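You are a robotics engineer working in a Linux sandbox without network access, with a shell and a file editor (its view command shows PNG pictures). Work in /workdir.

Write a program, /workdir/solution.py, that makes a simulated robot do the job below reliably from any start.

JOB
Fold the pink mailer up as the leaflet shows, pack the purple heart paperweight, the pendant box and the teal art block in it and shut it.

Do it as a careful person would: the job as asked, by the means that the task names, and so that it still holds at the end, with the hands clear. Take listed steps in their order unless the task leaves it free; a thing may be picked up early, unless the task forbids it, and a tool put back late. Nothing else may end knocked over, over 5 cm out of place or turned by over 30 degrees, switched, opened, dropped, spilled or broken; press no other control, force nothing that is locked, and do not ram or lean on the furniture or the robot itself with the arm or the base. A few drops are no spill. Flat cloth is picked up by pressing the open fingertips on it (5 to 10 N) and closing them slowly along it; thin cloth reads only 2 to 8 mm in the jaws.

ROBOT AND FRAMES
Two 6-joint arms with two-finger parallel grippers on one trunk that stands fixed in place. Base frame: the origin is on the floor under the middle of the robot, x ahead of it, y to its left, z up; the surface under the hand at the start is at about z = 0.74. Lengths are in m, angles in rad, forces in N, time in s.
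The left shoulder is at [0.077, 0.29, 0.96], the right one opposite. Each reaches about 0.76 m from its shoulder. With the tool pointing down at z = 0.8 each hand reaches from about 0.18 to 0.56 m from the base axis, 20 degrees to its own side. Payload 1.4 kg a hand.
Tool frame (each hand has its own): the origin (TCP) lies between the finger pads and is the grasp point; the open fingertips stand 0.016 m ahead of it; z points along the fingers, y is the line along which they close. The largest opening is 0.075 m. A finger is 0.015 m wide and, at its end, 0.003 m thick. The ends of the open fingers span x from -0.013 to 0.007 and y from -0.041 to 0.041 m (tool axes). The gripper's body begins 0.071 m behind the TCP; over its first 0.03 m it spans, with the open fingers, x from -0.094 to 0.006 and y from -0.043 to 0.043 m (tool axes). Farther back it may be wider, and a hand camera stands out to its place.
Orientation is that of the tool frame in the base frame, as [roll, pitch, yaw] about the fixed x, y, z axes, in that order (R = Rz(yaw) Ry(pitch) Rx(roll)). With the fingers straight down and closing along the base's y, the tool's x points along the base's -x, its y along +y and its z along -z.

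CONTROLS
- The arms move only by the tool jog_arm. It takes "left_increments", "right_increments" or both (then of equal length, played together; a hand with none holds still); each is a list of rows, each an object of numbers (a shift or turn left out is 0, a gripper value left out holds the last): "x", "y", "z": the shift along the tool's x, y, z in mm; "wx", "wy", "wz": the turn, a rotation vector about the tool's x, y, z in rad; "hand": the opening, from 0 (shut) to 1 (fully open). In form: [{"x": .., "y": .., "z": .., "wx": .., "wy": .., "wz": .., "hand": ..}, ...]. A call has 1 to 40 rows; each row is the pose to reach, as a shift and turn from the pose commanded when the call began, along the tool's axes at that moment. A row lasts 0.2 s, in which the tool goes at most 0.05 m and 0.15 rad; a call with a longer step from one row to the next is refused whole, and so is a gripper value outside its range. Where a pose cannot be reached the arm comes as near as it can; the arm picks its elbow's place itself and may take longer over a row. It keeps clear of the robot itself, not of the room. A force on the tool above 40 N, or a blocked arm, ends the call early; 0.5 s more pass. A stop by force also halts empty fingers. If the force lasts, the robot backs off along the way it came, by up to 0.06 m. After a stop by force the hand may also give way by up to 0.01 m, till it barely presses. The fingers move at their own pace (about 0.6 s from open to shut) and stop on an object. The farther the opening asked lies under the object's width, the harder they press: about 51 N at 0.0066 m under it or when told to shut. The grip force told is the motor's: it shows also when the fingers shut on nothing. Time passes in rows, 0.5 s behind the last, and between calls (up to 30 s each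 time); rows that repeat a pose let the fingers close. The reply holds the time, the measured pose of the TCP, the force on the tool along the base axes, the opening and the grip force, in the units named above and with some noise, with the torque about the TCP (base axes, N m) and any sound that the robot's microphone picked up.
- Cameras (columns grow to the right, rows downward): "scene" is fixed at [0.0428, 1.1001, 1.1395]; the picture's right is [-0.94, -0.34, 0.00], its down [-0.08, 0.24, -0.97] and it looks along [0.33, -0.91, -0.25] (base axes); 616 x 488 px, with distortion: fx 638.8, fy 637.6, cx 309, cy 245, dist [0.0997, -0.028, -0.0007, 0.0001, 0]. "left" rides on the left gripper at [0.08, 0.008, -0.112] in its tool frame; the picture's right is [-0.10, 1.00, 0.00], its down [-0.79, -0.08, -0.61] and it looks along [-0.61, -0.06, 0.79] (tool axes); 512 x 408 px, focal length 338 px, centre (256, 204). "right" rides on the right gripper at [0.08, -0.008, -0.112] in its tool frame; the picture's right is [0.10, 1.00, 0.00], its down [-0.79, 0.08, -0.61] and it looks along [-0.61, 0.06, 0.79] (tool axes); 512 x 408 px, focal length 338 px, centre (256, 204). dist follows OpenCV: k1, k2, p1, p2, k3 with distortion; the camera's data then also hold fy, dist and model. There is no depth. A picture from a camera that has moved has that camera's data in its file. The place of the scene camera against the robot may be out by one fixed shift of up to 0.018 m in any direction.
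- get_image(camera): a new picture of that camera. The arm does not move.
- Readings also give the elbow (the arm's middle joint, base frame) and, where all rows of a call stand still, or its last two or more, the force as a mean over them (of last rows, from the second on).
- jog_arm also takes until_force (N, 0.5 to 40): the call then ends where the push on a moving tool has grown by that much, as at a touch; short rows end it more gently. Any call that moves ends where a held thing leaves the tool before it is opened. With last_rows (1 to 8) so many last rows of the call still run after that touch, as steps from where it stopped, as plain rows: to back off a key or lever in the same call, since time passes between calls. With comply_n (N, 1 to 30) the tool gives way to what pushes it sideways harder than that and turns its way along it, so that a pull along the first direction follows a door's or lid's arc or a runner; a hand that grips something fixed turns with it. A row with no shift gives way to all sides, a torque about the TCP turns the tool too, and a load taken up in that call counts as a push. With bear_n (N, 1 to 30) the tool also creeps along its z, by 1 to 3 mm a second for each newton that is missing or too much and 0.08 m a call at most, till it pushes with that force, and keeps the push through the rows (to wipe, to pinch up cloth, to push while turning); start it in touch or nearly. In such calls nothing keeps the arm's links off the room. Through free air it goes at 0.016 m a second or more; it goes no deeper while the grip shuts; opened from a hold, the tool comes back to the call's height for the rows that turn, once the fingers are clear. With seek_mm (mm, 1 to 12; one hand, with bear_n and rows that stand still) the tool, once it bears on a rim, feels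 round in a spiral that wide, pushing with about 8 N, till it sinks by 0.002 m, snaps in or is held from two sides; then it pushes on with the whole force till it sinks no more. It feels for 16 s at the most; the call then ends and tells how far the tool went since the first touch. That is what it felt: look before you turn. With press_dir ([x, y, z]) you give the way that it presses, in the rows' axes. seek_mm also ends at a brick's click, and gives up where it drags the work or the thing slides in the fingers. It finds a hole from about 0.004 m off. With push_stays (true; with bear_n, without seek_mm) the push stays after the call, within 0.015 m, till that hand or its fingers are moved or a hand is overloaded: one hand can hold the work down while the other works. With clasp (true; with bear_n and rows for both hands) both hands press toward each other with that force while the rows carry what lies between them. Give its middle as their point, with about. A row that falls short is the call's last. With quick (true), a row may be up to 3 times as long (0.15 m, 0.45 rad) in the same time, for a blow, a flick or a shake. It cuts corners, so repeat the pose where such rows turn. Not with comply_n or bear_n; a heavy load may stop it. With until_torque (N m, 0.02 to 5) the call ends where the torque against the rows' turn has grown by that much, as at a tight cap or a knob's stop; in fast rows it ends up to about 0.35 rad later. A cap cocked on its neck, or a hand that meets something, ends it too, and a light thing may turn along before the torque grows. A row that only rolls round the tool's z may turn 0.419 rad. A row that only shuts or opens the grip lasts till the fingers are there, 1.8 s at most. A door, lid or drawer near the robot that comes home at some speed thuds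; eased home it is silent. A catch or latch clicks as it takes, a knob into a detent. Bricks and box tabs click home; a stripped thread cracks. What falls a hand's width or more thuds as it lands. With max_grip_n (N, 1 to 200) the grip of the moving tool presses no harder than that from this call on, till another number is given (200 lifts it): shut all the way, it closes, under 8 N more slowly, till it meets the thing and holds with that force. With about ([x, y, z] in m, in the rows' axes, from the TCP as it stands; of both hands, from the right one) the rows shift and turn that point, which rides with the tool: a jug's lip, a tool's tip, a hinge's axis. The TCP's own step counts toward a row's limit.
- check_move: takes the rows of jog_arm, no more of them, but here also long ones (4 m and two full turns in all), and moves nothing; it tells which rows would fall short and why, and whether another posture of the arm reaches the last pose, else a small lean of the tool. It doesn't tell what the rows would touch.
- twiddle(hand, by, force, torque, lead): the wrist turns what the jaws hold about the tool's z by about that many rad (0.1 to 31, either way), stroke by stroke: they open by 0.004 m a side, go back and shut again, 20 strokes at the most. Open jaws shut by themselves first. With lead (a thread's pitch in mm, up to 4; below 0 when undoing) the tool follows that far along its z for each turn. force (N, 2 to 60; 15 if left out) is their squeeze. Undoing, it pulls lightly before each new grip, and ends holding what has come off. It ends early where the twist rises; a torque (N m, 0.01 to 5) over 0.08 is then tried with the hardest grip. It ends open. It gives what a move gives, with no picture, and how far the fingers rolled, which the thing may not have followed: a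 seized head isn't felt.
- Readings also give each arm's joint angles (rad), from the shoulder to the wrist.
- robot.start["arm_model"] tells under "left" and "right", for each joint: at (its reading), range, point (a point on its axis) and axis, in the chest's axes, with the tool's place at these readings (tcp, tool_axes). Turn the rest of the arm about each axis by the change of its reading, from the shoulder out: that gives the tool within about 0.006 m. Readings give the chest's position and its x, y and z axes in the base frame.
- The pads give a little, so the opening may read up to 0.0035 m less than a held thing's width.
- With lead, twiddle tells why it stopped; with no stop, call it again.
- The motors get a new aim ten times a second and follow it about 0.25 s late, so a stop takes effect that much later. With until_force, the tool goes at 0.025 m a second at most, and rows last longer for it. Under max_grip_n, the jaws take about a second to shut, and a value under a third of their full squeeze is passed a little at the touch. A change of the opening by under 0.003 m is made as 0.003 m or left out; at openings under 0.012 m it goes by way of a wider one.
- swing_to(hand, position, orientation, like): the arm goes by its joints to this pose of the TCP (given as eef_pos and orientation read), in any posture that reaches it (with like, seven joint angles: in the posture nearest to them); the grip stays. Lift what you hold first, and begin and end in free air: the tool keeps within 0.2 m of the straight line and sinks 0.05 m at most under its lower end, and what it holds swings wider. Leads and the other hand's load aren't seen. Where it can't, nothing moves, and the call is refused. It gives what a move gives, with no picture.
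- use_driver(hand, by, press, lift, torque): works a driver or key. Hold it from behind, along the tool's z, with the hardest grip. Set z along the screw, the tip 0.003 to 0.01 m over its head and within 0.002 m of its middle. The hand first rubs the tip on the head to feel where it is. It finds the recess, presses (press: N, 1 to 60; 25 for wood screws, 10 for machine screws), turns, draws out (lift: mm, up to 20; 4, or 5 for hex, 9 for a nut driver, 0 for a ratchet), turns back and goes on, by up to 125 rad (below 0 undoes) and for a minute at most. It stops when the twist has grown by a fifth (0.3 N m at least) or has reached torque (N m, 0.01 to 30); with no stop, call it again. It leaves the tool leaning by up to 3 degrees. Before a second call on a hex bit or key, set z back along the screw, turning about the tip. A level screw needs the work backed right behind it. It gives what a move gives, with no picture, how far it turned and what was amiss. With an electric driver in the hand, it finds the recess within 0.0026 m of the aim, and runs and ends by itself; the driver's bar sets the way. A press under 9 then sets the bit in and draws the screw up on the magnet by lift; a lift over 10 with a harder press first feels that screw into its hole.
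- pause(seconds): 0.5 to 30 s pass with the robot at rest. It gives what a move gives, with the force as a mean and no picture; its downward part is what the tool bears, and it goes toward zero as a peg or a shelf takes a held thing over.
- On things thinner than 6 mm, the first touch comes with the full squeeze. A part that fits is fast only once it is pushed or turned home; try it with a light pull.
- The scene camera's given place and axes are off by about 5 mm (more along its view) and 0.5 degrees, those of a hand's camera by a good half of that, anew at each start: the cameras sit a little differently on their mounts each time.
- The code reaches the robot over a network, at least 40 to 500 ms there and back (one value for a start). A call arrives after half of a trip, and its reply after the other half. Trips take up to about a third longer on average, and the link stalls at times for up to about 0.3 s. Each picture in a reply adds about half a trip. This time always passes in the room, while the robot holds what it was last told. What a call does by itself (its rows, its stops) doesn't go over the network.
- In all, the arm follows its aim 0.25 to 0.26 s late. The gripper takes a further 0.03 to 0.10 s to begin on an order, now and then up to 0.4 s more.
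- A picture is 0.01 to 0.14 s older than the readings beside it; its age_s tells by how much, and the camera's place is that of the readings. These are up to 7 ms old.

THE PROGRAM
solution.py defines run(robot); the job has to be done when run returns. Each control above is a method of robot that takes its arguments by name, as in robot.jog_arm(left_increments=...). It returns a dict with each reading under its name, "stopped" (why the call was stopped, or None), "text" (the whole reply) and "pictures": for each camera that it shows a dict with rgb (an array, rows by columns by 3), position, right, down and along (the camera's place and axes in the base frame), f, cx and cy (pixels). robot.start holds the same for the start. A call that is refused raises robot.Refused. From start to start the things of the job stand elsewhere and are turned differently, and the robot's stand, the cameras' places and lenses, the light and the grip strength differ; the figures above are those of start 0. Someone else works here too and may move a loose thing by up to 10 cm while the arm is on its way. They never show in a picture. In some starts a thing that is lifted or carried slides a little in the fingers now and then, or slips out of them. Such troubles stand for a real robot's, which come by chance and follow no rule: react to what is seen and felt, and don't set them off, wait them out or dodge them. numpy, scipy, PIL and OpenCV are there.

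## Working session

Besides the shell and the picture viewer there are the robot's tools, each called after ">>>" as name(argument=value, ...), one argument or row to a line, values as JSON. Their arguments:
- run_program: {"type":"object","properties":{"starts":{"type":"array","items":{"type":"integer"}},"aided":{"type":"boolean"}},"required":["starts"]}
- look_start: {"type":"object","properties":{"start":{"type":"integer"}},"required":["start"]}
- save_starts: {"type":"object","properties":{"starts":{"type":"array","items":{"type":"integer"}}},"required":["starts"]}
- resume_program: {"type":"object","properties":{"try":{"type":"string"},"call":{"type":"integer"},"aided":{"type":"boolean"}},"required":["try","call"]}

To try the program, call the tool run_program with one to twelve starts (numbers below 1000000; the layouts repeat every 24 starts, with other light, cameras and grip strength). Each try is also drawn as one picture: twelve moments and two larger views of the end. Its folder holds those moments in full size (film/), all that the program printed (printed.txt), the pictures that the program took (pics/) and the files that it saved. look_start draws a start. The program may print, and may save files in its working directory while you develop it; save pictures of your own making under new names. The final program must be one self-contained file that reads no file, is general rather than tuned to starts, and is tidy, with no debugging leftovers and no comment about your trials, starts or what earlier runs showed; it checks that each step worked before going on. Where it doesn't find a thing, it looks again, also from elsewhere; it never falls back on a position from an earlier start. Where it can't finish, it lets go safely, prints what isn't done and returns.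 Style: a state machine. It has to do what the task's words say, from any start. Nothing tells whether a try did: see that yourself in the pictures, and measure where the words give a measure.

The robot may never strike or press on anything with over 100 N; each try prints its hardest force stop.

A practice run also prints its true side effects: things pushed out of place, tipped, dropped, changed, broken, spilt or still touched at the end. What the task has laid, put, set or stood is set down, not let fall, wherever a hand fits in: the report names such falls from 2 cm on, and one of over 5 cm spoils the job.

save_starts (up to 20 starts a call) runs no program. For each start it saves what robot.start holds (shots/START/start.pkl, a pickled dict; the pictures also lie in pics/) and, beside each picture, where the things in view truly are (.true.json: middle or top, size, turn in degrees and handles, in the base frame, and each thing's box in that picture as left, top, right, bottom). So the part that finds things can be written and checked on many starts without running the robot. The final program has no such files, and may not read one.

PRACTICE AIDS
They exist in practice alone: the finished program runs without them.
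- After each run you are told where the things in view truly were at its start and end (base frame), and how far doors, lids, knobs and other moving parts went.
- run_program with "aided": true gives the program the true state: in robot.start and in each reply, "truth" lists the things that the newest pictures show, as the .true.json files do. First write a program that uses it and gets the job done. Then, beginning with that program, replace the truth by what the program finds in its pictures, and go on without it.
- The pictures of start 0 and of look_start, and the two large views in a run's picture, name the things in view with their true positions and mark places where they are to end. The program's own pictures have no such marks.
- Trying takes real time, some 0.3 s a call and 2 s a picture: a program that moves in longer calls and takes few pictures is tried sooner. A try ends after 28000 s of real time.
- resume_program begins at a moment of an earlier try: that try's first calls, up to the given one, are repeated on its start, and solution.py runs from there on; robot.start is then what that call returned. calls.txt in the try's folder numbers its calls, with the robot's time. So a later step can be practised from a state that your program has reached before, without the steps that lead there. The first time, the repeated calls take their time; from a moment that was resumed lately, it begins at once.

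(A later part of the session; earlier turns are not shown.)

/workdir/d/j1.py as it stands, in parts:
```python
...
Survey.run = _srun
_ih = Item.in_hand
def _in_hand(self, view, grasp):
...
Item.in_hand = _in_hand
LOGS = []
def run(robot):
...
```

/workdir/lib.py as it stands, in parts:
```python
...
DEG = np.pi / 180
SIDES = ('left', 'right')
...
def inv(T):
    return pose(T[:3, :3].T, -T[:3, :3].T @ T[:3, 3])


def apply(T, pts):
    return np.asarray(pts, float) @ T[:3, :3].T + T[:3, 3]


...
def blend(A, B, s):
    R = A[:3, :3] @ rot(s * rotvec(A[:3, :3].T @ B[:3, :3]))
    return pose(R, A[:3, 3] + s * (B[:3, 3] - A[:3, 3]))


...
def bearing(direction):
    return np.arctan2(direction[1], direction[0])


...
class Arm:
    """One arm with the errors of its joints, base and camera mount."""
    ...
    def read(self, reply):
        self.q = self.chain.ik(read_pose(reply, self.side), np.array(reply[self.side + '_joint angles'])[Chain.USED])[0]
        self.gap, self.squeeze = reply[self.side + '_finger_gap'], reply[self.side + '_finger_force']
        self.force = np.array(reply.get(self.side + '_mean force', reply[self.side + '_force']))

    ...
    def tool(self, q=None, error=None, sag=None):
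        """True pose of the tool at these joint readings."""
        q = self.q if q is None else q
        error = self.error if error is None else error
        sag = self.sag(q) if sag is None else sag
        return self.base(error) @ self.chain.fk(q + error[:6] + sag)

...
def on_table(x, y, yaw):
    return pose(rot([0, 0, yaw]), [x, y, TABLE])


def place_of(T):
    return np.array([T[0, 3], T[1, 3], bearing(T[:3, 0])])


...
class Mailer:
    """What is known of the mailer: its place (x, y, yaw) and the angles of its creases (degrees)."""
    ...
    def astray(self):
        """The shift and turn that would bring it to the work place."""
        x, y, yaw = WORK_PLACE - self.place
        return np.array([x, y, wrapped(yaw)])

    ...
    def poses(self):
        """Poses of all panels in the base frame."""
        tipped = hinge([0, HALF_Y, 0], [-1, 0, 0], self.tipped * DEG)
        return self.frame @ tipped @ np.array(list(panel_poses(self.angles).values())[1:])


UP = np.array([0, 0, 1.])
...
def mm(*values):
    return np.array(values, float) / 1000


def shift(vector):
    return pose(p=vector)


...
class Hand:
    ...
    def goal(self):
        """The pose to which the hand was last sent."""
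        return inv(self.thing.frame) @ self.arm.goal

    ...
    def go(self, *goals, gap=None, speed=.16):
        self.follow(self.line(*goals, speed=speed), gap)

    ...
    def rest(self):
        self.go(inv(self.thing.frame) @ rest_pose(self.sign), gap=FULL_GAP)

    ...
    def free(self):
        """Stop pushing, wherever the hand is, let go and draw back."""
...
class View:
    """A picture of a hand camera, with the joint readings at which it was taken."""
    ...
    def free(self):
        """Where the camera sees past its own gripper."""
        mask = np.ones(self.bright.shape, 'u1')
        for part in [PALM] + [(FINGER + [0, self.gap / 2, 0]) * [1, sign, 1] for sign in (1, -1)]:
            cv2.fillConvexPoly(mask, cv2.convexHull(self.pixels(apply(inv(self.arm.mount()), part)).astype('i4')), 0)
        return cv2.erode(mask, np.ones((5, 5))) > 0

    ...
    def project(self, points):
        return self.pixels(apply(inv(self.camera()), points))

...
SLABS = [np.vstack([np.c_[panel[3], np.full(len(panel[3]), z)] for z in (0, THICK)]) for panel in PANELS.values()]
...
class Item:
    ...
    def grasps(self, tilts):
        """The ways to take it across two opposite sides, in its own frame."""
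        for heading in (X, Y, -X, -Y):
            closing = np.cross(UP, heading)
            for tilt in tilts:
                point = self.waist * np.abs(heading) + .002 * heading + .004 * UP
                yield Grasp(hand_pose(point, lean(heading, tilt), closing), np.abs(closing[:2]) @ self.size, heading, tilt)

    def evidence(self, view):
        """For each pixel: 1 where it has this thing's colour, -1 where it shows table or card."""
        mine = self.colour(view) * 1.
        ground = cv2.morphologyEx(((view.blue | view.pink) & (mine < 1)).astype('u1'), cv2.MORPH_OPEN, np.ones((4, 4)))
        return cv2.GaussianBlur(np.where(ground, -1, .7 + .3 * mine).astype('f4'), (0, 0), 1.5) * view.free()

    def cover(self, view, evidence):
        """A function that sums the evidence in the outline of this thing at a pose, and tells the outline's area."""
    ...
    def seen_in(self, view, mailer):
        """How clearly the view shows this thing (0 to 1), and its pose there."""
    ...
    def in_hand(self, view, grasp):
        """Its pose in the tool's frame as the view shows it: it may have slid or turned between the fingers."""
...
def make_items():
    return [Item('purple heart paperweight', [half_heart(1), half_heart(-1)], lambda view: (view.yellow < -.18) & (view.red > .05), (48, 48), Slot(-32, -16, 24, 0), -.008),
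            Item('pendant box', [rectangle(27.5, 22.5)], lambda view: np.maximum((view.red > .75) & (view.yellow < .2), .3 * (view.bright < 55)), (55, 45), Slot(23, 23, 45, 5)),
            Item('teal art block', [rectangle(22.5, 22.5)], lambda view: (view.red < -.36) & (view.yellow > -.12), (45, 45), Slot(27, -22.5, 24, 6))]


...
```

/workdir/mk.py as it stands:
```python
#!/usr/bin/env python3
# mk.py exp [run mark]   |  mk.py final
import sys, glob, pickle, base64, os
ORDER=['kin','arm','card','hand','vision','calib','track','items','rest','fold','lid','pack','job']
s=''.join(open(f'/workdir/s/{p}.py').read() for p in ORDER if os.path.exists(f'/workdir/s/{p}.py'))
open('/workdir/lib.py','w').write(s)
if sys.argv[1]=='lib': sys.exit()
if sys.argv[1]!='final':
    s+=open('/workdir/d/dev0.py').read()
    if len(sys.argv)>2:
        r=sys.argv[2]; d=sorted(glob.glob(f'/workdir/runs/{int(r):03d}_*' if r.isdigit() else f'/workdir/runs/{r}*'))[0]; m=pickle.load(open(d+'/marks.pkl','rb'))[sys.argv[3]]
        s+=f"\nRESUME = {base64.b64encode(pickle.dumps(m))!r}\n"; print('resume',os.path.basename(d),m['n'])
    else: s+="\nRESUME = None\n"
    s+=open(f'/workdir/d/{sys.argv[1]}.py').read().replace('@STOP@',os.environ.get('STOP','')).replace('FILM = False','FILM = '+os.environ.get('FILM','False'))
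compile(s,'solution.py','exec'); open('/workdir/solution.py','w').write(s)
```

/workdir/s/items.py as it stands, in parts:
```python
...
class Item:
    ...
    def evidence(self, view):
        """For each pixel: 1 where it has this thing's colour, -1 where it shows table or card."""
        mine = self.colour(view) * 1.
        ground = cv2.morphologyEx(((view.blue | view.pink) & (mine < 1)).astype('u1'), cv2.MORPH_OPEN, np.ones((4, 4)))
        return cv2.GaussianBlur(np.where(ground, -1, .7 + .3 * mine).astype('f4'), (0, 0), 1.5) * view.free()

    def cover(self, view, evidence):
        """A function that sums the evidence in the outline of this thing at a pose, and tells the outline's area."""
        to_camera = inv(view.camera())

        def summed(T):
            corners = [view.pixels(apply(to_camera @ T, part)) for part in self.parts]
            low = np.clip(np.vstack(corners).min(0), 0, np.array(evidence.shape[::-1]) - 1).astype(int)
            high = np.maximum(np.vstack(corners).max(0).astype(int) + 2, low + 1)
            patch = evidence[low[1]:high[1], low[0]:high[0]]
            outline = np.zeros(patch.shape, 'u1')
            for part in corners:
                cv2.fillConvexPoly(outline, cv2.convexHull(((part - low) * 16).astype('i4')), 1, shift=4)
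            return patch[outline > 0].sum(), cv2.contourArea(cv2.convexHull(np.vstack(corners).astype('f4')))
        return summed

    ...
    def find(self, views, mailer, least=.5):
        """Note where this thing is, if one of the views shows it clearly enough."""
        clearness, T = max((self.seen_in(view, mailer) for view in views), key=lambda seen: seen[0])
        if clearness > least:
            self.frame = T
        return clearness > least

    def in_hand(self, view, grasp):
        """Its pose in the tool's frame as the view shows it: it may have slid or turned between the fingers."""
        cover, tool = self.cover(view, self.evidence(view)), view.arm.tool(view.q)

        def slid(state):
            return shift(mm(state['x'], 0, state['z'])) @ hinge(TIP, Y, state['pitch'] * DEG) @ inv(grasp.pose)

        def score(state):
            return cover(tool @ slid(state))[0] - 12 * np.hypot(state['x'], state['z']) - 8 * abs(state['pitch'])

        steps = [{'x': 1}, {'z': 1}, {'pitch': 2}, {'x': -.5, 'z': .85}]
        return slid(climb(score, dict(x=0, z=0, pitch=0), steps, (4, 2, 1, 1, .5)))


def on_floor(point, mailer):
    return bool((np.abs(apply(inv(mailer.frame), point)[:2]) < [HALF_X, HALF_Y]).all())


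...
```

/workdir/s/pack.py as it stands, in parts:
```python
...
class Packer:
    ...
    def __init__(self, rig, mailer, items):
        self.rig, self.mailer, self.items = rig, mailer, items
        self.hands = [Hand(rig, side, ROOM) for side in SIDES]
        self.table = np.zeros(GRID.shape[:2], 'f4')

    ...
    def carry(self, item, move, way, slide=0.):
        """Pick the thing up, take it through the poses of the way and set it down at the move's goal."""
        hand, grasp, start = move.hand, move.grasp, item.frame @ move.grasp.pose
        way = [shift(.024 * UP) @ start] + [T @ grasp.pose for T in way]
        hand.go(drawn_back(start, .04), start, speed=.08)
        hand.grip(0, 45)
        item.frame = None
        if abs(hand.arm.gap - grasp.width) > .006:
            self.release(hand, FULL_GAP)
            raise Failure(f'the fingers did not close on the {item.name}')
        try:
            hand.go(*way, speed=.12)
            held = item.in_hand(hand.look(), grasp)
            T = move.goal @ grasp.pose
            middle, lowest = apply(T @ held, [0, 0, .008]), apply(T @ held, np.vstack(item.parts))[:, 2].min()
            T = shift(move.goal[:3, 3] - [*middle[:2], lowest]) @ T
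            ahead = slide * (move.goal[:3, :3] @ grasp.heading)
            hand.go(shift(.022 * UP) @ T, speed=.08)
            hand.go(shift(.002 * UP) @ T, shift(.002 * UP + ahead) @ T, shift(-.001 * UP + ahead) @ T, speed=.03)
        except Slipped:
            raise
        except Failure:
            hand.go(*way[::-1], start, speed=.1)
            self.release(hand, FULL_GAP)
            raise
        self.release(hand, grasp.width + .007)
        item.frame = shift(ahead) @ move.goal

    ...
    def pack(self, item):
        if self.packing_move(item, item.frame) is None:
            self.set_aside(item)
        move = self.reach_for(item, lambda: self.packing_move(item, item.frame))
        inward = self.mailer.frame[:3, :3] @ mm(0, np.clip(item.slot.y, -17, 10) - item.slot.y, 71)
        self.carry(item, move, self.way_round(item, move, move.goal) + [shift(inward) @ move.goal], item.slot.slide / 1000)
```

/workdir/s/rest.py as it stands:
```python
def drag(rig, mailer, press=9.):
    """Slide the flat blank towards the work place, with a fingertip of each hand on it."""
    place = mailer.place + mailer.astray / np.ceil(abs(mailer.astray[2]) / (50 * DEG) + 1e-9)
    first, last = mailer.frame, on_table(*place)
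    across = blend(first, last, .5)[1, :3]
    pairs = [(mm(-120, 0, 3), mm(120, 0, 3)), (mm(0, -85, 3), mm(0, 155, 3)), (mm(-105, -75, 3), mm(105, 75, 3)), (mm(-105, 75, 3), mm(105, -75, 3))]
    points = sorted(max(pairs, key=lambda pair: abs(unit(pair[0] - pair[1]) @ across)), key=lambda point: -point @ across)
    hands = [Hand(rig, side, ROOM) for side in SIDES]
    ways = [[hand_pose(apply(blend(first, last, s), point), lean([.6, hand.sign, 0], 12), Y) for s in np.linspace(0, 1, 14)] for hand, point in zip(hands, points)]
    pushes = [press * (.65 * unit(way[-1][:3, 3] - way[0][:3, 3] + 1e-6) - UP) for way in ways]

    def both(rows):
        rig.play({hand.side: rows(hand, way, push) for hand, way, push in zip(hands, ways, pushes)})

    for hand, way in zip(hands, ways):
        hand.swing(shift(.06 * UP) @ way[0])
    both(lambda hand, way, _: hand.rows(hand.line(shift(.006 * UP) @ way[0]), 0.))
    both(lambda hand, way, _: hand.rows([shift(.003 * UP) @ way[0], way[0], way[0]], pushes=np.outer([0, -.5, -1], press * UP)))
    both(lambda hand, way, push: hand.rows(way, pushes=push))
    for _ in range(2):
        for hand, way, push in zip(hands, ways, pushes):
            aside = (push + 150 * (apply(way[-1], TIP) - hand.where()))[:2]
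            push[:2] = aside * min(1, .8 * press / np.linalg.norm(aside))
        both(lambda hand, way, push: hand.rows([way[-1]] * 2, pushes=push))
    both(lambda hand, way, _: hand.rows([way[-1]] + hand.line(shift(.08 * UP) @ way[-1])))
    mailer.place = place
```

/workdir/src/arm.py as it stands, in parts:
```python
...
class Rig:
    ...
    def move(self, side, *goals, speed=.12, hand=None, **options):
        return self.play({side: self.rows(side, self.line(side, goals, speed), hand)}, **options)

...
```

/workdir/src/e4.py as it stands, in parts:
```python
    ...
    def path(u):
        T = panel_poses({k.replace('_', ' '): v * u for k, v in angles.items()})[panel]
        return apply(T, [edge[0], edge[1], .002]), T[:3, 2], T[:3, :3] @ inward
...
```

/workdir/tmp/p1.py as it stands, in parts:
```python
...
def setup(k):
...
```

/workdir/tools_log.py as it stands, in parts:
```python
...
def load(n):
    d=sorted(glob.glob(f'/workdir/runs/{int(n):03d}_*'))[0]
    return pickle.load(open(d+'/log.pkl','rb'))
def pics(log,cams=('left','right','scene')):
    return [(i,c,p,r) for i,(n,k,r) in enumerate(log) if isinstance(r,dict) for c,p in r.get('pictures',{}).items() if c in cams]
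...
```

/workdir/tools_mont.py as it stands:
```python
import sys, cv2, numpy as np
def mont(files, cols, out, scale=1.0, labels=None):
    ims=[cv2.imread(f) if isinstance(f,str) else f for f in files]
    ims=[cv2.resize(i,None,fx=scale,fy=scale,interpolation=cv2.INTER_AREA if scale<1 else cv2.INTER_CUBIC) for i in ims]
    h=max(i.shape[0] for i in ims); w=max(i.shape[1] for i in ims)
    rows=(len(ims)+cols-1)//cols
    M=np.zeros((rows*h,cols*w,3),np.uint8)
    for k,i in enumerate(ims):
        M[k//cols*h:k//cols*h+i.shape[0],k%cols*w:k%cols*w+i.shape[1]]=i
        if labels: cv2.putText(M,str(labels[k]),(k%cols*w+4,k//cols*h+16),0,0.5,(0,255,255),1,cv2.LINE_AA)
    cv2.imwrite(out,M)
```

>>> run_program(
  starts=[1,5,14],
  aided=true,
)

```text
start 1: the program ran to its end; ended at 111 s after 92 calls; force stops 0; side effects: none; picture: runs/070_start1/film.png
truly, at the start (base frame, m): pink mailer middle [0.47, -0.022, 0.741], turned -97.0 degrees; purple heart paperweight middle [0.373, 0.234, 0.748], turned 162.0 degrees; pink mailer inside top [0.474, -0.023, 0.743], turned -97.0 degrees; pendant box middle [0.624, 0.162, 0.748], turned 97.0 degrees; teal art block middle [0.36, -0.284, 0.748], turned 119.0 degrees; pink mailer right front ear middle [0.378, -0.119, 0.741], turned to -0.0 degrees (shut 90.0, open 0.0); pink mailer left front ear middle [0.405, 0.094, 0.741], turned to -0.0 degrees (shut 90.0, open 0.0); pink mailer front wall middle [0.39, -0.012, 0.741], turned to 0.0 degrees (shut 90.0, open 0.0); pink mailer right outer wall middle [0.455, -0.139, 0.741], turned to -0.0 degrees (shut 90.0, open 0.0); pink mailer right wall top middle [0.451, -0.171, 0.741], turned to -0.0 degrees (shut 90.0, open 0.0); pink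 mailer right inner wall middle [0.447, -0.202, 0.741], turned to -0.0 degrees (shut 90.0, open 0.0); pink mailer left outer wall middle [0.484, 0.094, 0.741], turned to -0.0 degrees (shut 90.0, open 0.0); pink mailer left wall top middle [0.488, 0.126, 0.741], turned to -0.0 degrees (shut 90.0, open 0.0); pink mailer left inner wall middle [0.492, 0.158, 0.741], turned to -0.0 degrees (shut 90.0, open 0.0); pink mailer right back ear middle [0.535, -0.139, 0.741], turned to 0.0 degrees (shut 90.0, open 0.0); pink mailer back wall middle [0.55, -0.032, 0.741], turned to -0.0 degrees (shut 90.0, open 0.0)
truly, at the end (base frame, m): pink mailer middle [0.47, -0.022, 0.741], turned -97.0 degrees; purple heart paperweight middle [0.503, 0.28, 0.748], turned -139.0 degrees; pink mailer inside top [0.474, -0.023, 0.743], turned -97.0 degrees; pendant box middle [0.624, 0.162, 0.748], turned 97.0 degrees; teal art block middle [0.36, -0.284, 0.748], turned 119.0 degrees; pink mailer right front ear middle [0.378, -0.119, 0.741], turned to -0.0 degrees (shut 90.0, open 0.0); pink mailer left front ear middle [0.405, 0.094, 0.741], turned to -0.0 degrees (shut 90.0, open 0.0); pink mailer right wall top middle [0.451, -0.171, 0.741], turned to -0.0 degrees (shut 90.0, open 0.0); pink mailer right inner wall middle [0.447, -0.202, 0.741], turned to -0.0 degrees (shut 90.0, open 0.0); pink mailer right outer wall middle [0.455, -0.139, 0.741], turned to -0.0 degrees (shut 90.0, open 0.0); pink mailer left inner wall middle [0.492, 0.158, 0.741], turned to -0.0 degrees (shut 90.0, open 0.0); pink mailer left wall top middle [0.488, 0.126, 0.741], turned to -0.0 degrees (shut 90.0, open 0.0); pink mailer left outer wall middle [0.484, 0.094, 0.741], turned to -0.0 degrees (shut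 90.0, open 0.0); pink mailer front wall middle [0.39, -0.012, 0.741], turned to 0.0 degrees (shut 90.0, open 0.0); pink mailer right back ear middle [0.535, -0.139, 0.741], turned to 0.0 degrees (shut 90.0, open 0.0); pink mailer left back ear middle [0.562, 0.074, 0.741], turned to 0.0 degrees (shut 90.0, open 0.0)
truly, parts that move: pink mailer right front ear turns from 90 (shut) to 0 (open) degrees: -0 at the start, -0 to -0 on the way, -0 at the end; pink mailer left front ear turns from 90 (shut) to 0 (open) degrees: -0 at the start, -0 to -0 on the way, -0 at the end; pink mailer front wall turns from 90 (shut) to 0 (open) degrees: 0 at the start, 0 to 0 on the way, 0 at the end; pink mailer right outer wall turns from 90 (shut) to 0 (open) degrees: -0 at the start, -0 to -0 on the way, -0 at the end; pink mailer right wall top turns from 90 (shut) to 0 (open) degrees: -0 at the start, -0 to -0 on the way, -0 at the end; pink mailer right inner wall turns from 90 (shut) to 0 (open) degrees: -0 at the start, -0 to -0 on the way, -0 at the end; pink mailer left outer wall turns from 90 (shut) to 0 (open) degrees: -0 at the start, -0 to -0 on the way, -0 at the end; pink mailer left wall top turns from 90 (shut) to 0 (open) degrees: -0 at the start, -0 to -0 on the way, -0 at the end
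Traceback (most recent call last):
  File "solution.py", line 1812, in run
    try: J.run()
         ~~~~~^^
  File "solution.py", line 1684, in run
    self.step(state)
    ~~~~~~~~~^^^^^^^
  File "solution.py", line 1810, in step
    [None if i.frame is None else np.round(place_of(i.frame) / [.001, .001, DEG]).astype(int).tolist() + ['P'] * i.packed for i in J.items], f'cpu {time.process_time() - t0:.0f}')
                                                                                                         ~~~~~~^~~~~~~~~~
TypeError: can't multiply sequence by non-int of type 'numpy.bool'

start 5: the program ran to its end; ended at 248 s after 206 calls; force stops 0; side effects: none; picture: runs/070_start5/film.png
truly, at the start (base frame, m): pink mailer middle [0.28, 0.03, 0.741], turned -96.0 degrees; purple heart paperweight middle [0.25, 0.289, 0.748], turned 17.0 degrees; pink mailer inside top [0.284, 0.029, 0.743], turned -96.0 degrees; pendant box middle [0.528, 0.16, 0.748], turned -102.0 degrees; teal art block middle [0.398, -0.298, 0.748], turned -91.0 degrees; pink mailer right back ear middle [0.347, -0.086, 0.741], turned to 0.0 degrees (shut 90.0, open 0.0); pink mailer right wall top middle [0.264, -0.119, 0.741], turned to -0.0 degrees (shut 90.0, open 0.0); pink mailer left wall top middle [0.297, 0.179, 0.741], turned to -0.0 degrees (shut 90.0, open 0.0); pink mailer left inner wall middle [0.3, 0.21, 0.741], turned to -0.0 degrees (shut 90.0, open 0.0); pink mailer right outer wall middle [0.268, -0.087, 0.741], turned to -0.0 degrees (shut 90.0, open 0.0); pink mailer right inner wall middle [0.261, -0.151, 0.741], turned to -0.0 degrees (shut 90.0, open 0.0); pink mailer left back ear middle [0.371, 0.128, 0.741], turned to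 0.0 degrees (shut 90.0, open 0.0); pink mailer left outer wall middle [0.293, 0.146, 0.741], turned to -0.0 degrees (shut 90.0, open 0.0); pink mailer right lid wing middle [0.428, -0.085, 0.741], turned to 0.0 degrees (shut 90.0, open 0.0); pink mailer left lid wing middle [0.45, 0.11, 0.741], turned to 0.0 degrees (shut 90.0, open 0.0); pink mailer left front ear middle [0.213, 0.145, 0.741], turned to -0.0 degrees (shut 90.0, open 0.0)
truly, at the end (base frame, m): pink mailer middle [0.28, 0.03, 0.742], turned -96.0 degrees; purple heart paperweight middle [0.25, 0.289, 0.748], turned 17.0 degrees; pink mailer inside top [0.284, 0.029, 0.743], turned -96.0 degrees; pendant box middle [0.616, 0.188, 0.748], turned -77.0 degrees; teal art block middle [0.426, -0.363, 0.748], turned -101.0 degrees; pink mailer left back ear middle [0.371, 0.128, 0.742], turned to 0.0 degrees (shut 90.0, open 0.0); pink mailer left wall top middle [0.297, 0.179, 0.742], turned to 0.3 degrees (shut 90.0, open 0.0); pink mailer left outer wall middle [0.293, 0.146, 0.741], turned to -0.0 degrees (shut 90.0, open 0.0); pink mailer left inner wall middle [0.3, 0.21, 0.742], turned to -0.0 degrees (shut 90.0, open 0.0); pink mailer right back ear middle [0.347, -0.086, 0.742], turned to -0.0 degrees (shut 90.0, open 0.0); pink mailer right inner wall middle [0.261, -0.151, 0.742], turned to -0.0 degrees (shut 90.0, open 0.0); pink mailer right wall top middle [0.264, -0.119, 0.742], turned to -0.0 degrees (shut 90.0, open 0.0); pink mailer right outer wall middle [0.267, -0.087, 0.742], turned to 0.0 degrees (shut 90.0, open 0.0); pink mailer right lid wing middle [0.428, -0.085, 0.742], turned to -0.0 degrees (shut 90.0, open 0.0); pink mailer left lid wing middle [0.45, 0.11, 0.742],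 turned to 0.0 degrees (shut 90.0, open 0.0); pink mailer left front ear middle [0.213, 0.145, 0.742], turned to 0.0 degrees (shut 90.0, open 0.0)
truly, parts that move: pink mailer right back ear turns from 90 (shut) to 0 (open) degrees: 0 at the start, 0 to 0 on the way, -0 at the end; pink mailer right wall top turns from 90 (shut) to 0 (open) degrees: -0 at the start, -0 to -0 on the way, -0 at the end; pink mailer left wall top turns from 90 (shut) to 0 (open) degrees: -0 at the start, -0 to 0.3 on the way, 0.3 at the end; pink mailer left inner wall turns from 90 (shut) to 0 (open) degrees: -0 at the start, -0 to -0 on the way, -0 at the end; pink mailer right outer wall turns from 90 (shut) to 0 (open) degrees: -0 at the start, -0 to -0 on the way, 0 at the end; pink mailer right inner wall turns from 90 (shut) to 0 (open) degrees: -0 at the start, -0 to -0 on the way, -0 at the end; pink mailer left back ear turns from 90 (shut) to 0 (open) degrees: 0 at the start, 0 to 0 on the way, 0 at the end; pink mailer left outer wall turns from 90 (shut) to 0 (open) degrees: -0 at the start, -0 to -0 on the way, -0 at the end
Trying to slide the blank to the work place: right hand out of reach, approached as far as the arm can: row 2 (row 2: the arm would meet the robot's body; short by 0.012 m and 0.035 rad)
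Trying to slide the blank to the work place: right hand out of reach, approached as far as the arm can: row 2 (row 2: the arm would meet the robot's body; short by 0.011 m and 0.035 rad)
Trying to slide the blank to the work place: right hand out of reach, approached as far as the arm can: row 1 (row 1: the arm would meet the robot's body; short by 0.003 m and 0.0 rad)
Trying to slide the blank to the work place: right hand out of reach, approached as far as the arm can: row 2 (row 2: the arm would meet the robot's body; short by 0.011 m and 0.035 rad)
Trying to slide the blank to the work place: right hand out of reach, approached as far as the arm can: row 2 (row 2: the arm would meet the robot's body; short by 0.011 m and 0.035 rad)
Trying to slide the blank to the work place: right hand out of reach, approached as far as the arm can: row 2 (row 2: the arm would meet the robot's body; short by 0.01 m and 0.035 rad)
Trying to slide the blank to the work place: right hand out of reach, approached as far as the arm can: row 1 (row 1: the arm would meet the robot's body; short by 0.003 m and 0.0 rad)
Trying to slide the blank to the work place: right hand out of reach, approached as far as the arm can: row 2 (row 2: the arm would meet the robot's body; short by 0.01 m and 0.035 rad)
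Stopped: could not slide the blank to the work place. Not done: stand the front wall up; fold the left back ear in; stand the back wall up; fold the right back ear in; fold the right front ear in; fold the left front ear in; roll the right side wall over; roll the left side wall over; pack the purple heart paperweight; pack the pendant box; pack the teal art block; fold the right wing in; fold the left wing in; fold the tuck flap; shut the lid

start 14: the program ran to its end; ended at 64 s after 72 calls; force stops 0; side effects: none; picture: runs/070_start14/film.png
truly, at the start (base frame, m): pink mailer middle [0.467, 0.013, 0.741], turned 123.0 degrees; purple heart paperweight middle [0.429, 0.232, 0.748], turned -171.0 degrees; pink mailer inside top [0.463, 0.011, 0.743], turned 123.0 degrees; pendant box middle [0.684, 0.107, 0.748], turned 132.0 degrees; teal art block middle [0.471, -0.484, 0.748], turned 168.0 degrees; pink mailer left lid wing middle [0.385, -0.156, 0.741], turned to 0.0 degrees (shut 90.0, open 0.0); pink mailer right back ear middle [0.342, 0.061, 0.741], turned to 0.0 degrees (shut 90.0, open 0.0); pink mailer right inner wall middle [0.369, 0.166, 0.741], turned to 0.0 degrees (shut 90.0, open 0.0); pink mailer right wall top middle [0.386, 0.139, 0.741], turned to -0.0 degrees (shut 90.0, open 0.0); pink mailer right outer wall middle [0.403, 0.112, 0.741], turned to -0.0 degrees (shut 90.0, open 0.0); pink mailer lid middle [0.332, -0.073, 0.741], turned to -0.0 degrees (shut 90.0, open 0.0); pink mailer tuck flap middle [0.269, -0.113, 0.741], turned to -0.0 degrees (shut 90.0, open 0.0); pink mailer left back ear middle [0.458, -0.12, 0.741], turned to 0.0 degrees (shut 90.0, open 0.0); pink mailer right lid wing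 middle [0.279, 0.009, 0.741], turned to 0.0 degrees (shut 90.0, open 0.0); pink mailer back wall middle [0.399, -0.03, 0.741], turned to -0.0 degrees (shut 90.0, open 0.0); pink mailer right front ear middle [0.475, 0.146, 0.741], turned to -0.0 degrees (shut 90.0, open 0.0)
truly, at the end (base frame, m): pink mailer middle [0.467, 0.013, 0.741], turned 123.0 degrees; purple heart paperweight middle [0.429, 0.232, 0.748], turned -171.0 degrees; pink mailer inside top [0.463, 0.011, 0.743], turned 123.0 degrees; pendant box middle [0.684, 0.107, 0.748], turned 132.0 degrees; teal art block middle [0.471, -0.484, 0.748], turned 168.0 degrees; pink mailer right inner wall middle [0.369, 0.166, 0.741], turned to 0.0 degrees (shut 90.0, open 0.0); pink mailer left lid wing middle [0.385, -0.156, 0.741], turned to 0.0 degrees (shut 90.0, open 0.0); pink mailer right wall top middle [0.386, 0.139, 0.741], turned to -0.0 degrees (shut 90.0, open 0.0); pink mailer right outer wall middle [0.403, 0.112, 0.741], turned to -0.0 degrees (shut 90.0, open 0.0); pink mailer lid middle [0.332, -0.073, 0.741], turned to -0.0 degrees (shut 90.0, open 0.0); pink mailer tuck flap middle [0.269, -0.113, 0.741], turned to -0.0 degrees (shut 90.0, open 0.0); pink mailer right back ear middle [0.342, 0.061, 0.741], turned to 0.0 degrees (shut 90.0, open 0.0); pink mailer left back ear middle [0.458, -0.12, 0.741], turned to 0.0 degrees (shut 90.0, open 0.0); pink mailer right front ear middle [0.475, 0.146, 0.741], turned to -0.0 degrees (shut 90.0, open 0.0); pink mailer back wall middle [0.399, -0.03, 0.741], turned to -0.0 degrees (shut 90.0, open 0.0); pink mailer right lid wing middle [0.279, 0.009, 0.741], turned to 0.0 degrees (shut 90.0, open 0.0)
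truly, parts that move: pink mailer left lid wing turns from 90 (shut) to 0 (open) degrees: 0 at the start, 0 to 0 on the way, 0 at the end; pink mailer right back ear turns from 90 (shut) to 0 (open) degrees: 0 at the start, 0 to 0 on the way, 0 at the end; pink mailer right inner wall turns from 90 (shut) to 0 (open) degrees: 0 at the start, 0 to 0 on the way, 0 at the end; pink mailer right wall top turns from 90 (shut) to 0 (open) degrees: -0 at the start, -0 to -0 on the way, -0 at the end; pink mailer right outer wall turns from 90 (shut) to 0 (open) degrees: -0 at the start, -0 to -0 on the way, -0 at the end; pink mailer lid turns from 90 (shut) to 0 (open) degrees: -0 at the start, -0 to -0 on the way, -0 at the end; pink mailer tuck flap turns from 90 (shut) to 0 (open) degrees: -0 at the start, -0 to -0 on the way, -0 at the end; pink mailer left back ear turns from 90 (shut) to 0 (open) degrees: 0 at the start, 0 to 0 on the way, 0 at the end
Traceback (most recent call last):
  File "solution.py", line 1812, in run
    try: J.run()
         ~~~~~^^
  File "solution.py", line 1684, in run
    self.step(state)
    ~~~~~~~~~^^^^^^^
  File "solution.py", line 1810, in step
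    [None if i.frame is None else np.round(place_of(i.frame) / [.001, .001, DEG]).astype(int).tolist() + ['P'] * i.packed for i in J.items], f'cpu {time.process_time() - t0:.0f}')
                                                                                                         ~~~~~~^~~~~~~~~~
TypeError: can't multiply sequence by non-int of type 'numpy.bool'
```

```bash
cd /workdir; for k in 1 5 14; do grep '# survey\|BELIEF\|in hand\|carry\|^MARK' runs/070_start$k/trace.txt | grep -v 'look | $' | head -24| sed -E 's/ +/ /g; s/\[array.*//' | cut -c1-170; done; grep -m1 -B6 -A3 'drag' runs/070_start5/trace.txt | cut -c1-150
```

```text
MARK find_mailer1 0
 # survey 20 [4. 4. 3. 6. 6. 7. 1. 4. 1. 3. 2. 5. 3. 3. 8. 3. 2. 5. 3. 2.] 
 # BELIEF [472. -19. -97.] tip=0 [None, [626, 165, -172], None] cpu 6
MARK find_things_to_pack1 48
 # BELIEF [472. -19. -97.] tip=0 [[374, 227, -153], [624, 164, 6], [363, -282, -150]] cpu 2
MARK move_heart1 72
 78 88 set_aside.carry | |l [-235 -133 4] d[ 0 -1 0] g75.1/0 F1
 79 90 set_aside.carry.grip | |l [-236 -132 4] d[-2 -1 0] g47.0/40 F3
 80 94 set_aside.carry purp=(507, 280, 772, -139.0, 0) | |l [-300 3 29] d[2 2 1] g47.0/40 F1
 # in hand [-1. 0. -0.1] [0. 1. 0.]
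 82 95 set_aside.carry purp=(505, 280, 771, -139.0, 0) | |l [-299 2 28] d[2 1 2] g47.0/40 F1
 83 97 set_aside.carry purp=(503, 280, 748, -139.0, 1) | |l [-301 -1 5] d[ 1 -1 2] g47.0/40 F1
 84 99 set_aside.carry.release.grip | |l [-301 -1 5] d[ 1 -1 2] g54.8/0 F3
 85 100 set_aside.carry.release | |l [-301 -9 30] d[ 0 2 -1] g55.1/0 F2
 86 102 set_aside.carry.release | |l [-299 -43 104] d[0 1 1] g55.1/0 F1
MARK end 92
MARK find_mailer1 0
 # survey 18 [ 6. 6. 2. 9. 5. 5. 4. 5. 3. 5. 4. 2. 1. 3. 15. 6. 2. 1.] 
 # BELIEF [275. 30. -96.] tip=0 [[237, 311, 70], [524, 159, -12], None] cpu 6
MARK find_things_to_pack1 44
 # BELIEF [276. 29. -96.] tip=0 [[238, 310, 75], [524, 161, 168], [397, -298, 178]] cpu 2
MARK move_pendant1 68
 74 67 set_aside.carry | |l [-157 236 5] d[ 0 -2 1] g74.9/0 F2
 75 69 set_aside.carry.grip | |l [-157 238 6] d[0 0 2] g43.0/42 F1
 76 71 set_aside.carry pend=(622, 187, 772, -77.0, 0) | |l [-195 328 29] d[1 0 1] g43.0/41 F4
 # in hand [-0.7 0. 9.4] [0. 9. 0.]
 78 72 set_aside.carry pend=(617, 188, 778, -77.0, 1) | |l [-195 323 36] d[ 0 0 -3] g43.0/42 F3
 79 74 set_aside.carry pend=(616, 188, 759, -77.0, 1) | |l [-194 322 16] d[ 1 -2 0] g43.0/42 F1
 80 76 set_aside.carry.release.grip pend=(616, 188, 748, -77.0, 0) | |l [-194 321 13] d[ 1 -3 -3] g52.2/0 F2
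 81 77 set_aside.carry.release | |l [-189 313 40] d[ 1 1 -3] g52.2/0 F2
 82 78 set_aside.carry.release | |l [-179 283 115] d[ 0 1 -1] g52.2/0 F3
 # BELIEF [276. 29. -96.] tip=0 [[239, 310, 58], [611, 189, 12], [397, -298, 178]] cpu 1
MARK move_teal1 88
 94 94 set_aside.carry | |r [315 155 4] d[ 0 -2 0] g74.9/0 F2
 95 96 set_aside.carry.grip | |r [314 156 3] d[ 0 -1 -1] g44.1/41 F1
 96 98 set_aside.carry teal=(428, -364, 772, -100.0, 0) | |r [377 192 27] d[ 0 1 -1] g44.1/41 F1
 # in hand [-1.3 0. -2.8] [ 0. -16. 0.]
 98 99 set_aside.carry | |r [378 193 28] d[ 1 2 -1] g44.1/41 F1
 99 101 set_aside.carry teal=(426, -363, 752, -100.0, 0) | |r [377 190 7] d[ 0 -1 1] g44.1/41 F1
 100 102 set_aside.carry.release.grip teal=(426, -363, 748, -101.0, 0) | |r [377 191 7] d[0 0 2] g52.2/0 F1
MARK find_mailer1 0
 # survey 20 [3. 3. 6. 5. 3. 4. 2. 2. 3. 4. 4. 5. 2. 3. 7. 4. 9. 3. 3. 2.] 
 # BELIEF [463. 12. 123.] tip=0 [None, None, None] cpu 7
MARK find_things_to_pack1 48
MARK end 72
 105   110 inspect.rest |  |r [186  86 215] d[0 0 0] g74.9/0 F2
 106   112 inspect.rest |  |l [-142   52  217] d[0 0 2] g74.9/0 F2
 107     0 inspect.look | 
 108     0 inspect.look | 
      # BELIEF [276.  30. -96.]  tip=0 [[238, 311, 64], [610, 190, -168], [425, -365, -10]] cpu 1
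MARK slide_blank1 108
 109   115 drag.swing.swing | 
 110   116 drag.swing.swing | 
 111   118 drag.both |  |l [-121   -1    9] d[-1 -1  0] g0.0/41 F1 |r [118   0   9] d[-2  0  0] g0.0/39 F1
 112   118 drag.both |  |l [-123   -1    3] d[0 0 0] g0.0/41 F9 |r [119   0   9] d[0 0 0] g0.0/39 F1
```

```bash
cd /workdir && cat > ld.py <<'E'
# load a try: views with the arm state of that moment
import sys,glob,pickle; sys.path.insert(0,'/workdir')
from lib import *
from tools_mont import mont
def folder(r,k=None): return sorted(glob.glob(f'/workdir/runs/{int(r):03d}_start{"*" if k is None else k}'))[0]
class Try:
    def __init__(s,r,k=None):
        s.d=folder(r,k); s.log=pickle.load(open(s.d+'/log.pkl','rb')); s.marks=pickle.load(open(s.d+'/marks.pkl','rb')); s.start=next(iter(s.marks.values()))['start']
        s.pics={rep['n']:(k['camera'],rep) for n,k,rep in s.log[1:] if n=='get_image'}
    def where(s,w,cams=SIDES): return [n for n,(c,r) in s.pics.items() if w in r['where'] and c in cams]
    def view(s,n):
        c,rep=s.pics[n]; arm=Arm(s.start,c); arm.__dict__.update(rep['arms'][c]); return View(rep['pictures'][c],arm)
    def bgr(s,n): c,rep=s.pics[n]; return np.ascontiguousarray(rep['pictures'][c]['rgb'][...,::-1])
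    def truth(s,n): return {t['name']:t for t in s.pics[n][1].get('truth',[])}
    def mailer(s,n): return Mailer(*s.pics[n][1]['belief'])
def outline(im,view,item,T,c):
    for part in item.parts:
        p=view.project(apply(T,part)); cv2.polylines(im,[cv2.convexHull((p*16).astype('i4'))],True,c,1,cv2.LINE_AA,4); cv2.polylines(im,[cv2.convexHull((p[1::2]*16).astype('i4'))],True,c,1,cv2.LINE_AA,4)
def draw(im,view,m,c=(0,255,255)):
    for T,slab in zip(m.poses(),SLABS):
        cv2.polylines(im,[(view.project(apply(T,slab[len(slab)//2:])).clip(-3000,3000)*16).astype('i4')],True,c,1,cv2.LINE_AA,4)
E
cat > tmp/i3.py <<'E'
from ld import *
ims=[]
for k,idx in ((1,[0]),(5,[1,2])):
    t=Try(70,k)
    for n,m,i in zip(t.where('reach_for'),t.where('carry'),idx):
        it=make_items()[i]; v=t.view(n); im=t.bgr(n); q,T=it.seen_in(v,t.mailer(n)); outline(im,v,it,T,(0,255,255)); ims.append(im); print(q,place_of(T)/[.001,.001,DEG],t.truth(n)[it.name]['centre'],t.truth(n)[it.name]['yaw'])
        v=t.view(m); im=t.bgr(m); tool=v.arm.tool(v.q); ev=it.evidence(v); cov=it.cover(v,ev)
        g=max(it.grasps([24]),key=lambda g:cov(tool@inv(g.pose))[0]); outline(im,v,it,tool@inv(g.pose),(0,255,0)); outline(im,v,it,tool@it.in_hand(v,g),(0,255,255)); ims+=[im,cv2.cvtColor((ev*127+128).astype('u1'),cv2.COLOR_GRAY2BGR)]
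mont([i[:300] for i in ims],3,'/workdir/tmp/m1.png',1)
E
./py tmp/i3.py
```

```text
0.8895508 [ 372.  224. -152.] [0.373, 0.234, 0.748] 162.0
0.73426265 [527.  161.5 168. ] [0.528, 0.16, 0.748] -102.0
0.8169184 [ 396.9 -299.9   -1. ] [0.398, -0.298, 0.748] -91.0
```

View /workdir/tmp/m1.png

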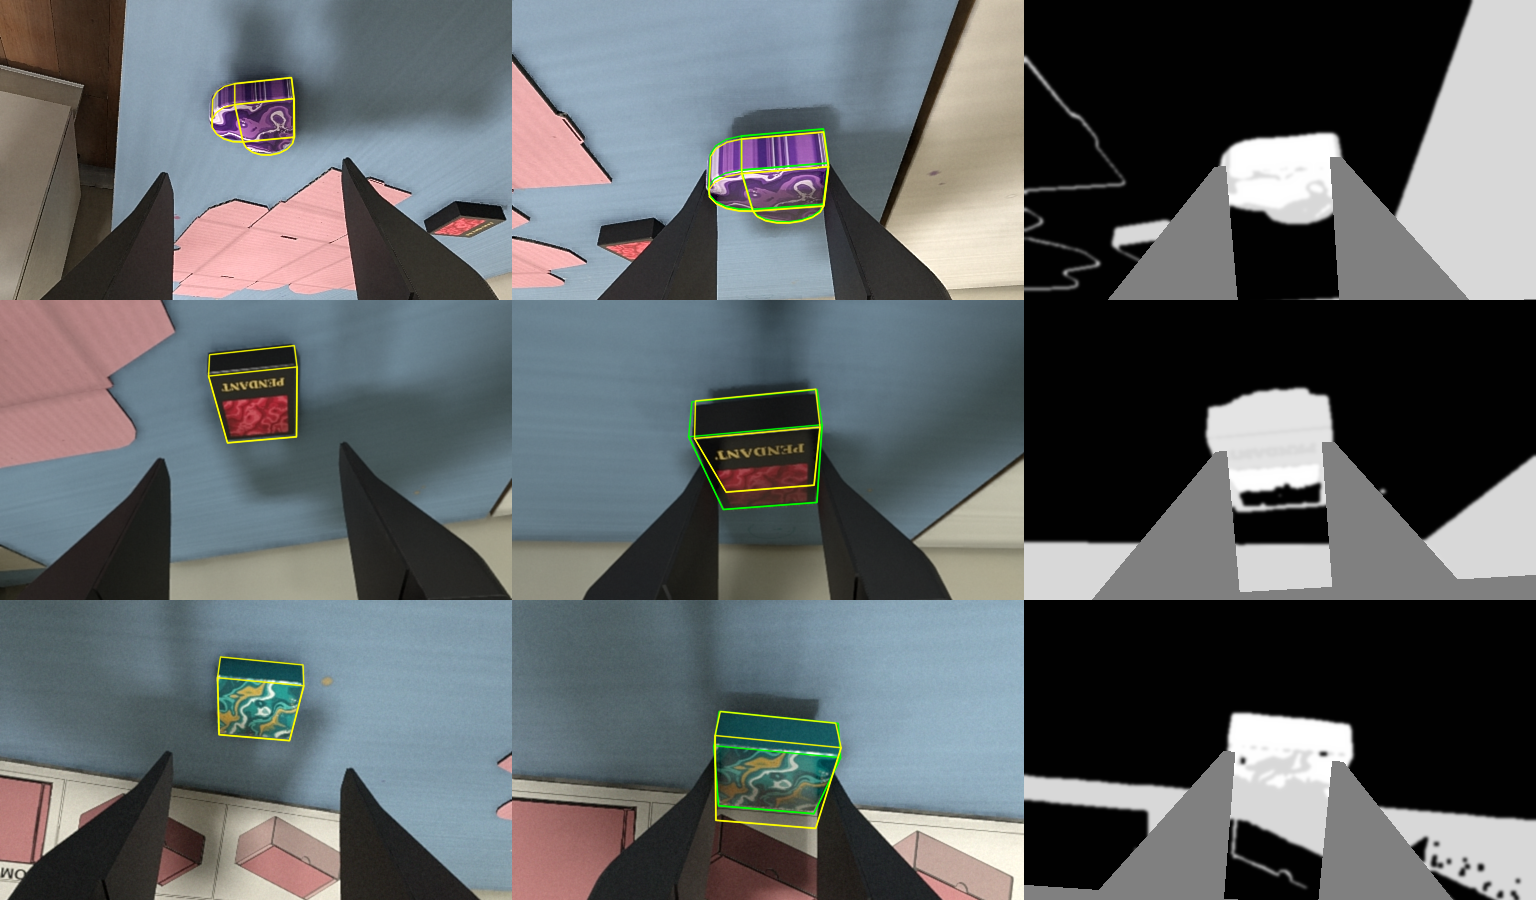

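```bash
cd /workdir && ./py - <<'E'
p='/workdir/s/items.py'; s=open(p).read()
a=s.index("    def in_hand("); b=s.index("\ndef on_floor(")
s=s[:a].rstrip('\n')+'\n\n'+s[b:]
a=s.index("        mine = self.colour(view) * 1."); b=s.index("    def cover(")
s=s[:a]+'''        mine = self.colour(view) * 1.
        _, patches, stats, _ = cv2.connectedComponentsWithStats(cv2.morphologyEx(view.pink.astype('u1'), cv2.MORPH_OPEN, np.ones((4, 4))))
        card = (patches > 0) & (stats[patches, cv2.CC_STAT_AREA] > 3000)
        return cv2.GaussianBlur(np.where((view.blue | card) & (mine < 1), -1, np.where(mine > 0, 1, .5)).astype('f4'), (0, 0), 1.5) * view.free()

'''+s[b:]
s=s.replace("        return clearness > least","        return bool(clearness > least)")
open(p,'w').write(s)
p='/workdir/s/pack.py'; s=open(p).read()
a=s.index("            held = item.in_hand("); b=s.index("        except Slipped:")
s=s[:a]+'''            hand.go(shift(.022 * UP) @ T, speed=.08)
            hand.go(shift(.002 * UP) @ T, shift(.002 * UP + ahead) @ T, shift(-.002 * UP + ahead) @ T, speed=.03)
'''+s[b:]
s=s.replace("        way = [shift(.024 * UP) @ start] + [T @ grasp.pose for T in way]\n","        way = [shift(.024 * UP) @ start] + [T @ grasp.pose for T in way]\n        T, ahead = move.goal @ grasp.pose, slide * (move.goal[:3, :3] @ grasp.heading)\n")
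open(p,'w').write(s)
p='/workdir/s/rest.py'; s=open(p).read()
a=s.index("    across = blend"); b=s.index("    hands = [")
s=s[:a]+"    points = max(product(DRAG_POINTS, repeat=2), key=lambda pair: min(handiness(blend(first, last, s), pair) for s in (0, .5, 1)))\n"+s[b:]
s='''

DRAG_POINTS = mm(*[(x * sign, y, 3) for x, y in ((0, -85), (105, -75), (60, -80), (120, 0), (105, 78), (50, 80), (98, 160), (0, 160)) for sign in (1, -1)])


def handiness(frame, pair):
    """How well the left and the right hand can bear on these two points of the blank."""
    left, right = apply(frame, pair)
    beyond = sum(max(.33 - x, x - .5, 0) + max(sign * y - .04, 0) for (x, y, _), sign in ((left, -1), (right, 1)))
    return min(left[1] - right[1], .2) - 2 * beyond - .2 * np.linalg.norm(np.mean(pair, 0) - mm(0, 45, 3))
'''+s
open(p,'w').write(s)
p='/workdir/d/j1.py'; s=open(p).read()
a=s.index("_ih = Item"); b=s.index("LOGS = []")
s=s[:a]+s[b:]
open(p,'w').write(s)
E
./py mk.py lib; cat > tmp/p3.py <<'E'
import sys; sys.path.insert(0,'/workdir/tmp')
from p1 import *
for k in range(24):
    P=setup(k); m=P.mailer; s=f'{k}'
    while np.abs(m.astray).max()>1e-3:
        place = m.place + m.astray / np.ceil(abs(m.astray[2]) / (50 * DEG) + 1e-9); first,last=m.frame,on_table(*place)
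        pts=max(product(DRAG_POINTS, repeat=2), key=lambda pair: min(handiness(blend(first, last, s), pair) for s in (0, .5, 1)))
        s+=' | '+str(np.round(np.array(pts)[:,:2].ravel()*1e3).astype(int))+str(np.round(apply(first,pts)[:,:2].ravel(),2))+str(np.round(apply(last,pts)[:,:2].ravel(),2)); m.place=place
    if k in (0,1,2,5,7,11,14,16,19,23): print(s)
E
./py tmp/p3.py; cat > tmp/i4.py <<'E'
from ld import *
from multiprocessing import Pool
cv2.setNumThreads(1)
def one(a):
    t=Try(*a); out=[]; T={}
    for n,(c,rep) in t.pics.items():
        T.update(t.truth(n))
        if c=='scene' or 'tour' in rep['where'] or 'sight' in rep['where'] or 'carry' in rep['where']: continue
        v=t.view(n); m=t.mailer(n); s=''
        for it,o,per,off in zip(make_items(),(45,90,0),(360,180,90),(.0089,0,0)):
            q,P=it.seen_in(v,m); tr=T.get(it.name)
            if P is None or q<.3 or tr is None: continue
            c0=np.array(tr['centre'][:2])+off*np.array([-np.sin(tr['yaw']*DEG),np.cos(tr['yaw']*DEG)]); dy=(bearing(P[:3,0])/DEG-tr['yaw']-o+per/2)%per-per/2
            s+=f" {it.name[:2]}{q:.2f}{np.round((P[:2,3]-c0)*1e3).astype(int)}{dy:.0f}"
        if s: out.append(f'{n}{c[0]}'+s)
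    return f'{a}: '+' |'.join(out)
r=int(sys.argv[1])
with Pool(2) as p:
    for s in p.imap(one,[(r,int(k)) for k in sys.argv[2:]]): print(s[:1500])
E
./py tmp/i4.py 70 1 5 14
```

```text
0 | [-105   78  120    0][ 0.44  0.07  0.45 -0.17][ 0.49  0.1   0.41 -0.12]
1 | [-120    0  120    0][ 0.48  0.1   0.46 -0.14][ 0.41  0.12  0.41 -0.12]
2 | [-120    0  105   78][ 0.36  0.1   0.38 -0.13][ 0.41  0.12  0.49 -0.1 ]
5 | [-105   78  105   78][ 0.37  0.13  0.35 -0.08][ 0.49  0.1   0.49 -0.1 ]
7 | [-105   78  120    0][ 0.38  0.04  0.38 -0.2 ][ 0.49  0.11  0.41 -0.12]
11 | [-120    0  105   78][ 0.47  0.13  0.44 -0.1 ][ 0.41  0.12  0.49 -0.1 ]
14 | [105 -75   0 160][ 0.47  0.14  0.33 -0.07][ 0.36  0.1   0.43 -0.15] | [  0 -85  98 160][ 0.46  0.09  0.33 -0.14][ 0.37  0.07  0.46 -0.18] | [-105  -75  105   78][ 0.46  0.13  0.4  -0.12][ 0.34  0.11  0.49 -0.11]
16 | [-120    0  120    0][ 0.46 -0.    0.49 -0.24][ 0.41  0.12  0.41 -0.12]
19 | [-105   78  120    0][ 0.37  0.02  0.43 -0.21][ 0.49  0.11  0.41 -0.12]
23 | [-120    0  105   78][ 0.43 -0.    0.44 -0.24][ 0.41  0.12  0.49 -0.1 ]
(70, 1): 47r pe0.44[1 6]1 |48l pe0.65[0 3]1 |52l pu0.78[1 1]2 pe0.48[1 3]-3 |54l pe0.59[2 2]-2 |56l pu0.80[3 0]1 pe0.48[8 3]5 |58l pu0.78[0 3]2 |61r pe0.33[4 0]-4 te0.61[3 1]1 |63r pe0.52[1 4]-1 |65r te0.62[4 4]1 |67r pu0.71[2 3]2 te0.68[2 1]3 |71r pe0.45[2 7]1 |72l pe0.66[-2  2]-1 |77l pu0.86[ 1 -1]2 |91r pu0.46[-5 15]134 pe0.43[1 8]1 |92l pu0.38[1 3]0 pe0.62[0 2]1
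(70, 5): 43r pu0.79[-9  9]8 pe0.56[-6  5]-4 |44l pe0.78[-5  0]0 |48l pe0.60[-1  2]1 |50l pe0.68[-2 -1]-1 |52l pe0.69[ 3 -1]-2 |57r pe0.55[-5  3]-4 te0.53[-1 -2]-1 |61r te0.59[-3 -1]-1 |63r te0.66[-2 -1]-1 |67r pu0.78[-9  8]12 pe0.59[-5  3]-4 |68l pe0.76[-6  1]-1 |73l pe0.80[-2  1]0 |87r pu0.78[-8  7]8 pe0.50[-6  3]3 |88l pe0.78[-8  1]1 |93r te0.73[-2 -2]0 |107r pu0.78[-9  7]4 pe0.52[-5  5]8 |108l pe0.80[-8  2]-1 |119r pu0.77[-7  6]8 pe0.48[-5  2]7 |120l pe0.84[-8  1]-1 |131r pu0.78[-7  8]10 pe0.51[-4  2]9 |132l pe0.77[-7  0]1 |143r pu0.78[-7  6]10 pe0.51[-5  3]9 |144l pe0.77[-8  0]-2 |155r pu0.78[-7  7]4 pe0.50[-3  4]9 |156l pe0.79[-8  1]-1 |167r pu0.78[-7  6]8 pe0.49[-4  4]8 |168l pe0.78[-7  0]-3 |179r pu0.78[-7  6]10 pe0.49[-5  2]4 |180l pe0.78[-7  1]-2 |191r pu0.77[-7  5]7 pe0.48[-2  3]11 |192l pe0.78[-7  0]1 |203r pu0.78[-7  5]7 pe0.52[-4  2]5 |204l pe0.77[-7  0]-1
(70, 14): 47r pe0.44[-1  0]2 |48l pe0.58[-3 -3]3 |52l pu0.85[-9 11]-124 pe0.32[0 2]0 |54l pe0.62[-1 -1]1 |56l pu0.85[-7  8]-120 pe0.60[-1 -2]4 |58l pu0.84[-7 12]-125 pe0.36[1 2]0 |61r te0.62[ 0 -4]2 |63r pe0.55[-4  0]-1 |65r te0.50[ 0 -5]0 |67r pu0.80[ 0 13]126 |71r pe0.45[-5  3]2 |72l pe0.60[-2 -4]2
```

```bash
cd /workdir && cat > tmp/i5.py <<'E'
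from ld import *
t=Try(70,14); ims=[]
for n in (52,56,58):
    it=make_items()[0]; v=t.view(n); im=t.bgr(n); q,T=it.seen_in(v,t.mailer(n)); ev=it.evidence(v); cov=it.cover(v,ev)
    y=-171*DEG; T0=on_table(.429-.003-.0089*np.sin(y),.232-.002+.0089*np.cos(y),y+45*DEG); print(cov(T),cov(T0))
    c=v.project(T0[:3,3]); a=im.copy(); outline(a,v,it,T,(0,255,255)); b=im.copy(); outline(b,v,it,T0,(0,255,0))
    ims+=[cv2.getRectSubPix(x,(110,110),tuple(c)) for x in (im,a,b,cv2.cvtColor((ev*127+128).astype('u1'),cv2.COLOR_GRAY2BGR))]
mont(ims,4,'/workdir/tmp/m1.png',2.2)
E
./py tmp/i5.py
```

```text
(np.float32(1193.8927), 1311.2402904191986) (np.float32(1032.0471), 1299.4503402197734)
(np.float32(1589.5496), 1778.231952068978) (np.float32(1500.0214), 1779.5852231232857)
(np.float32(1317.7603), 1474.7801955186296) (np.float32(1108.9822), 1462.5496658030897)
```

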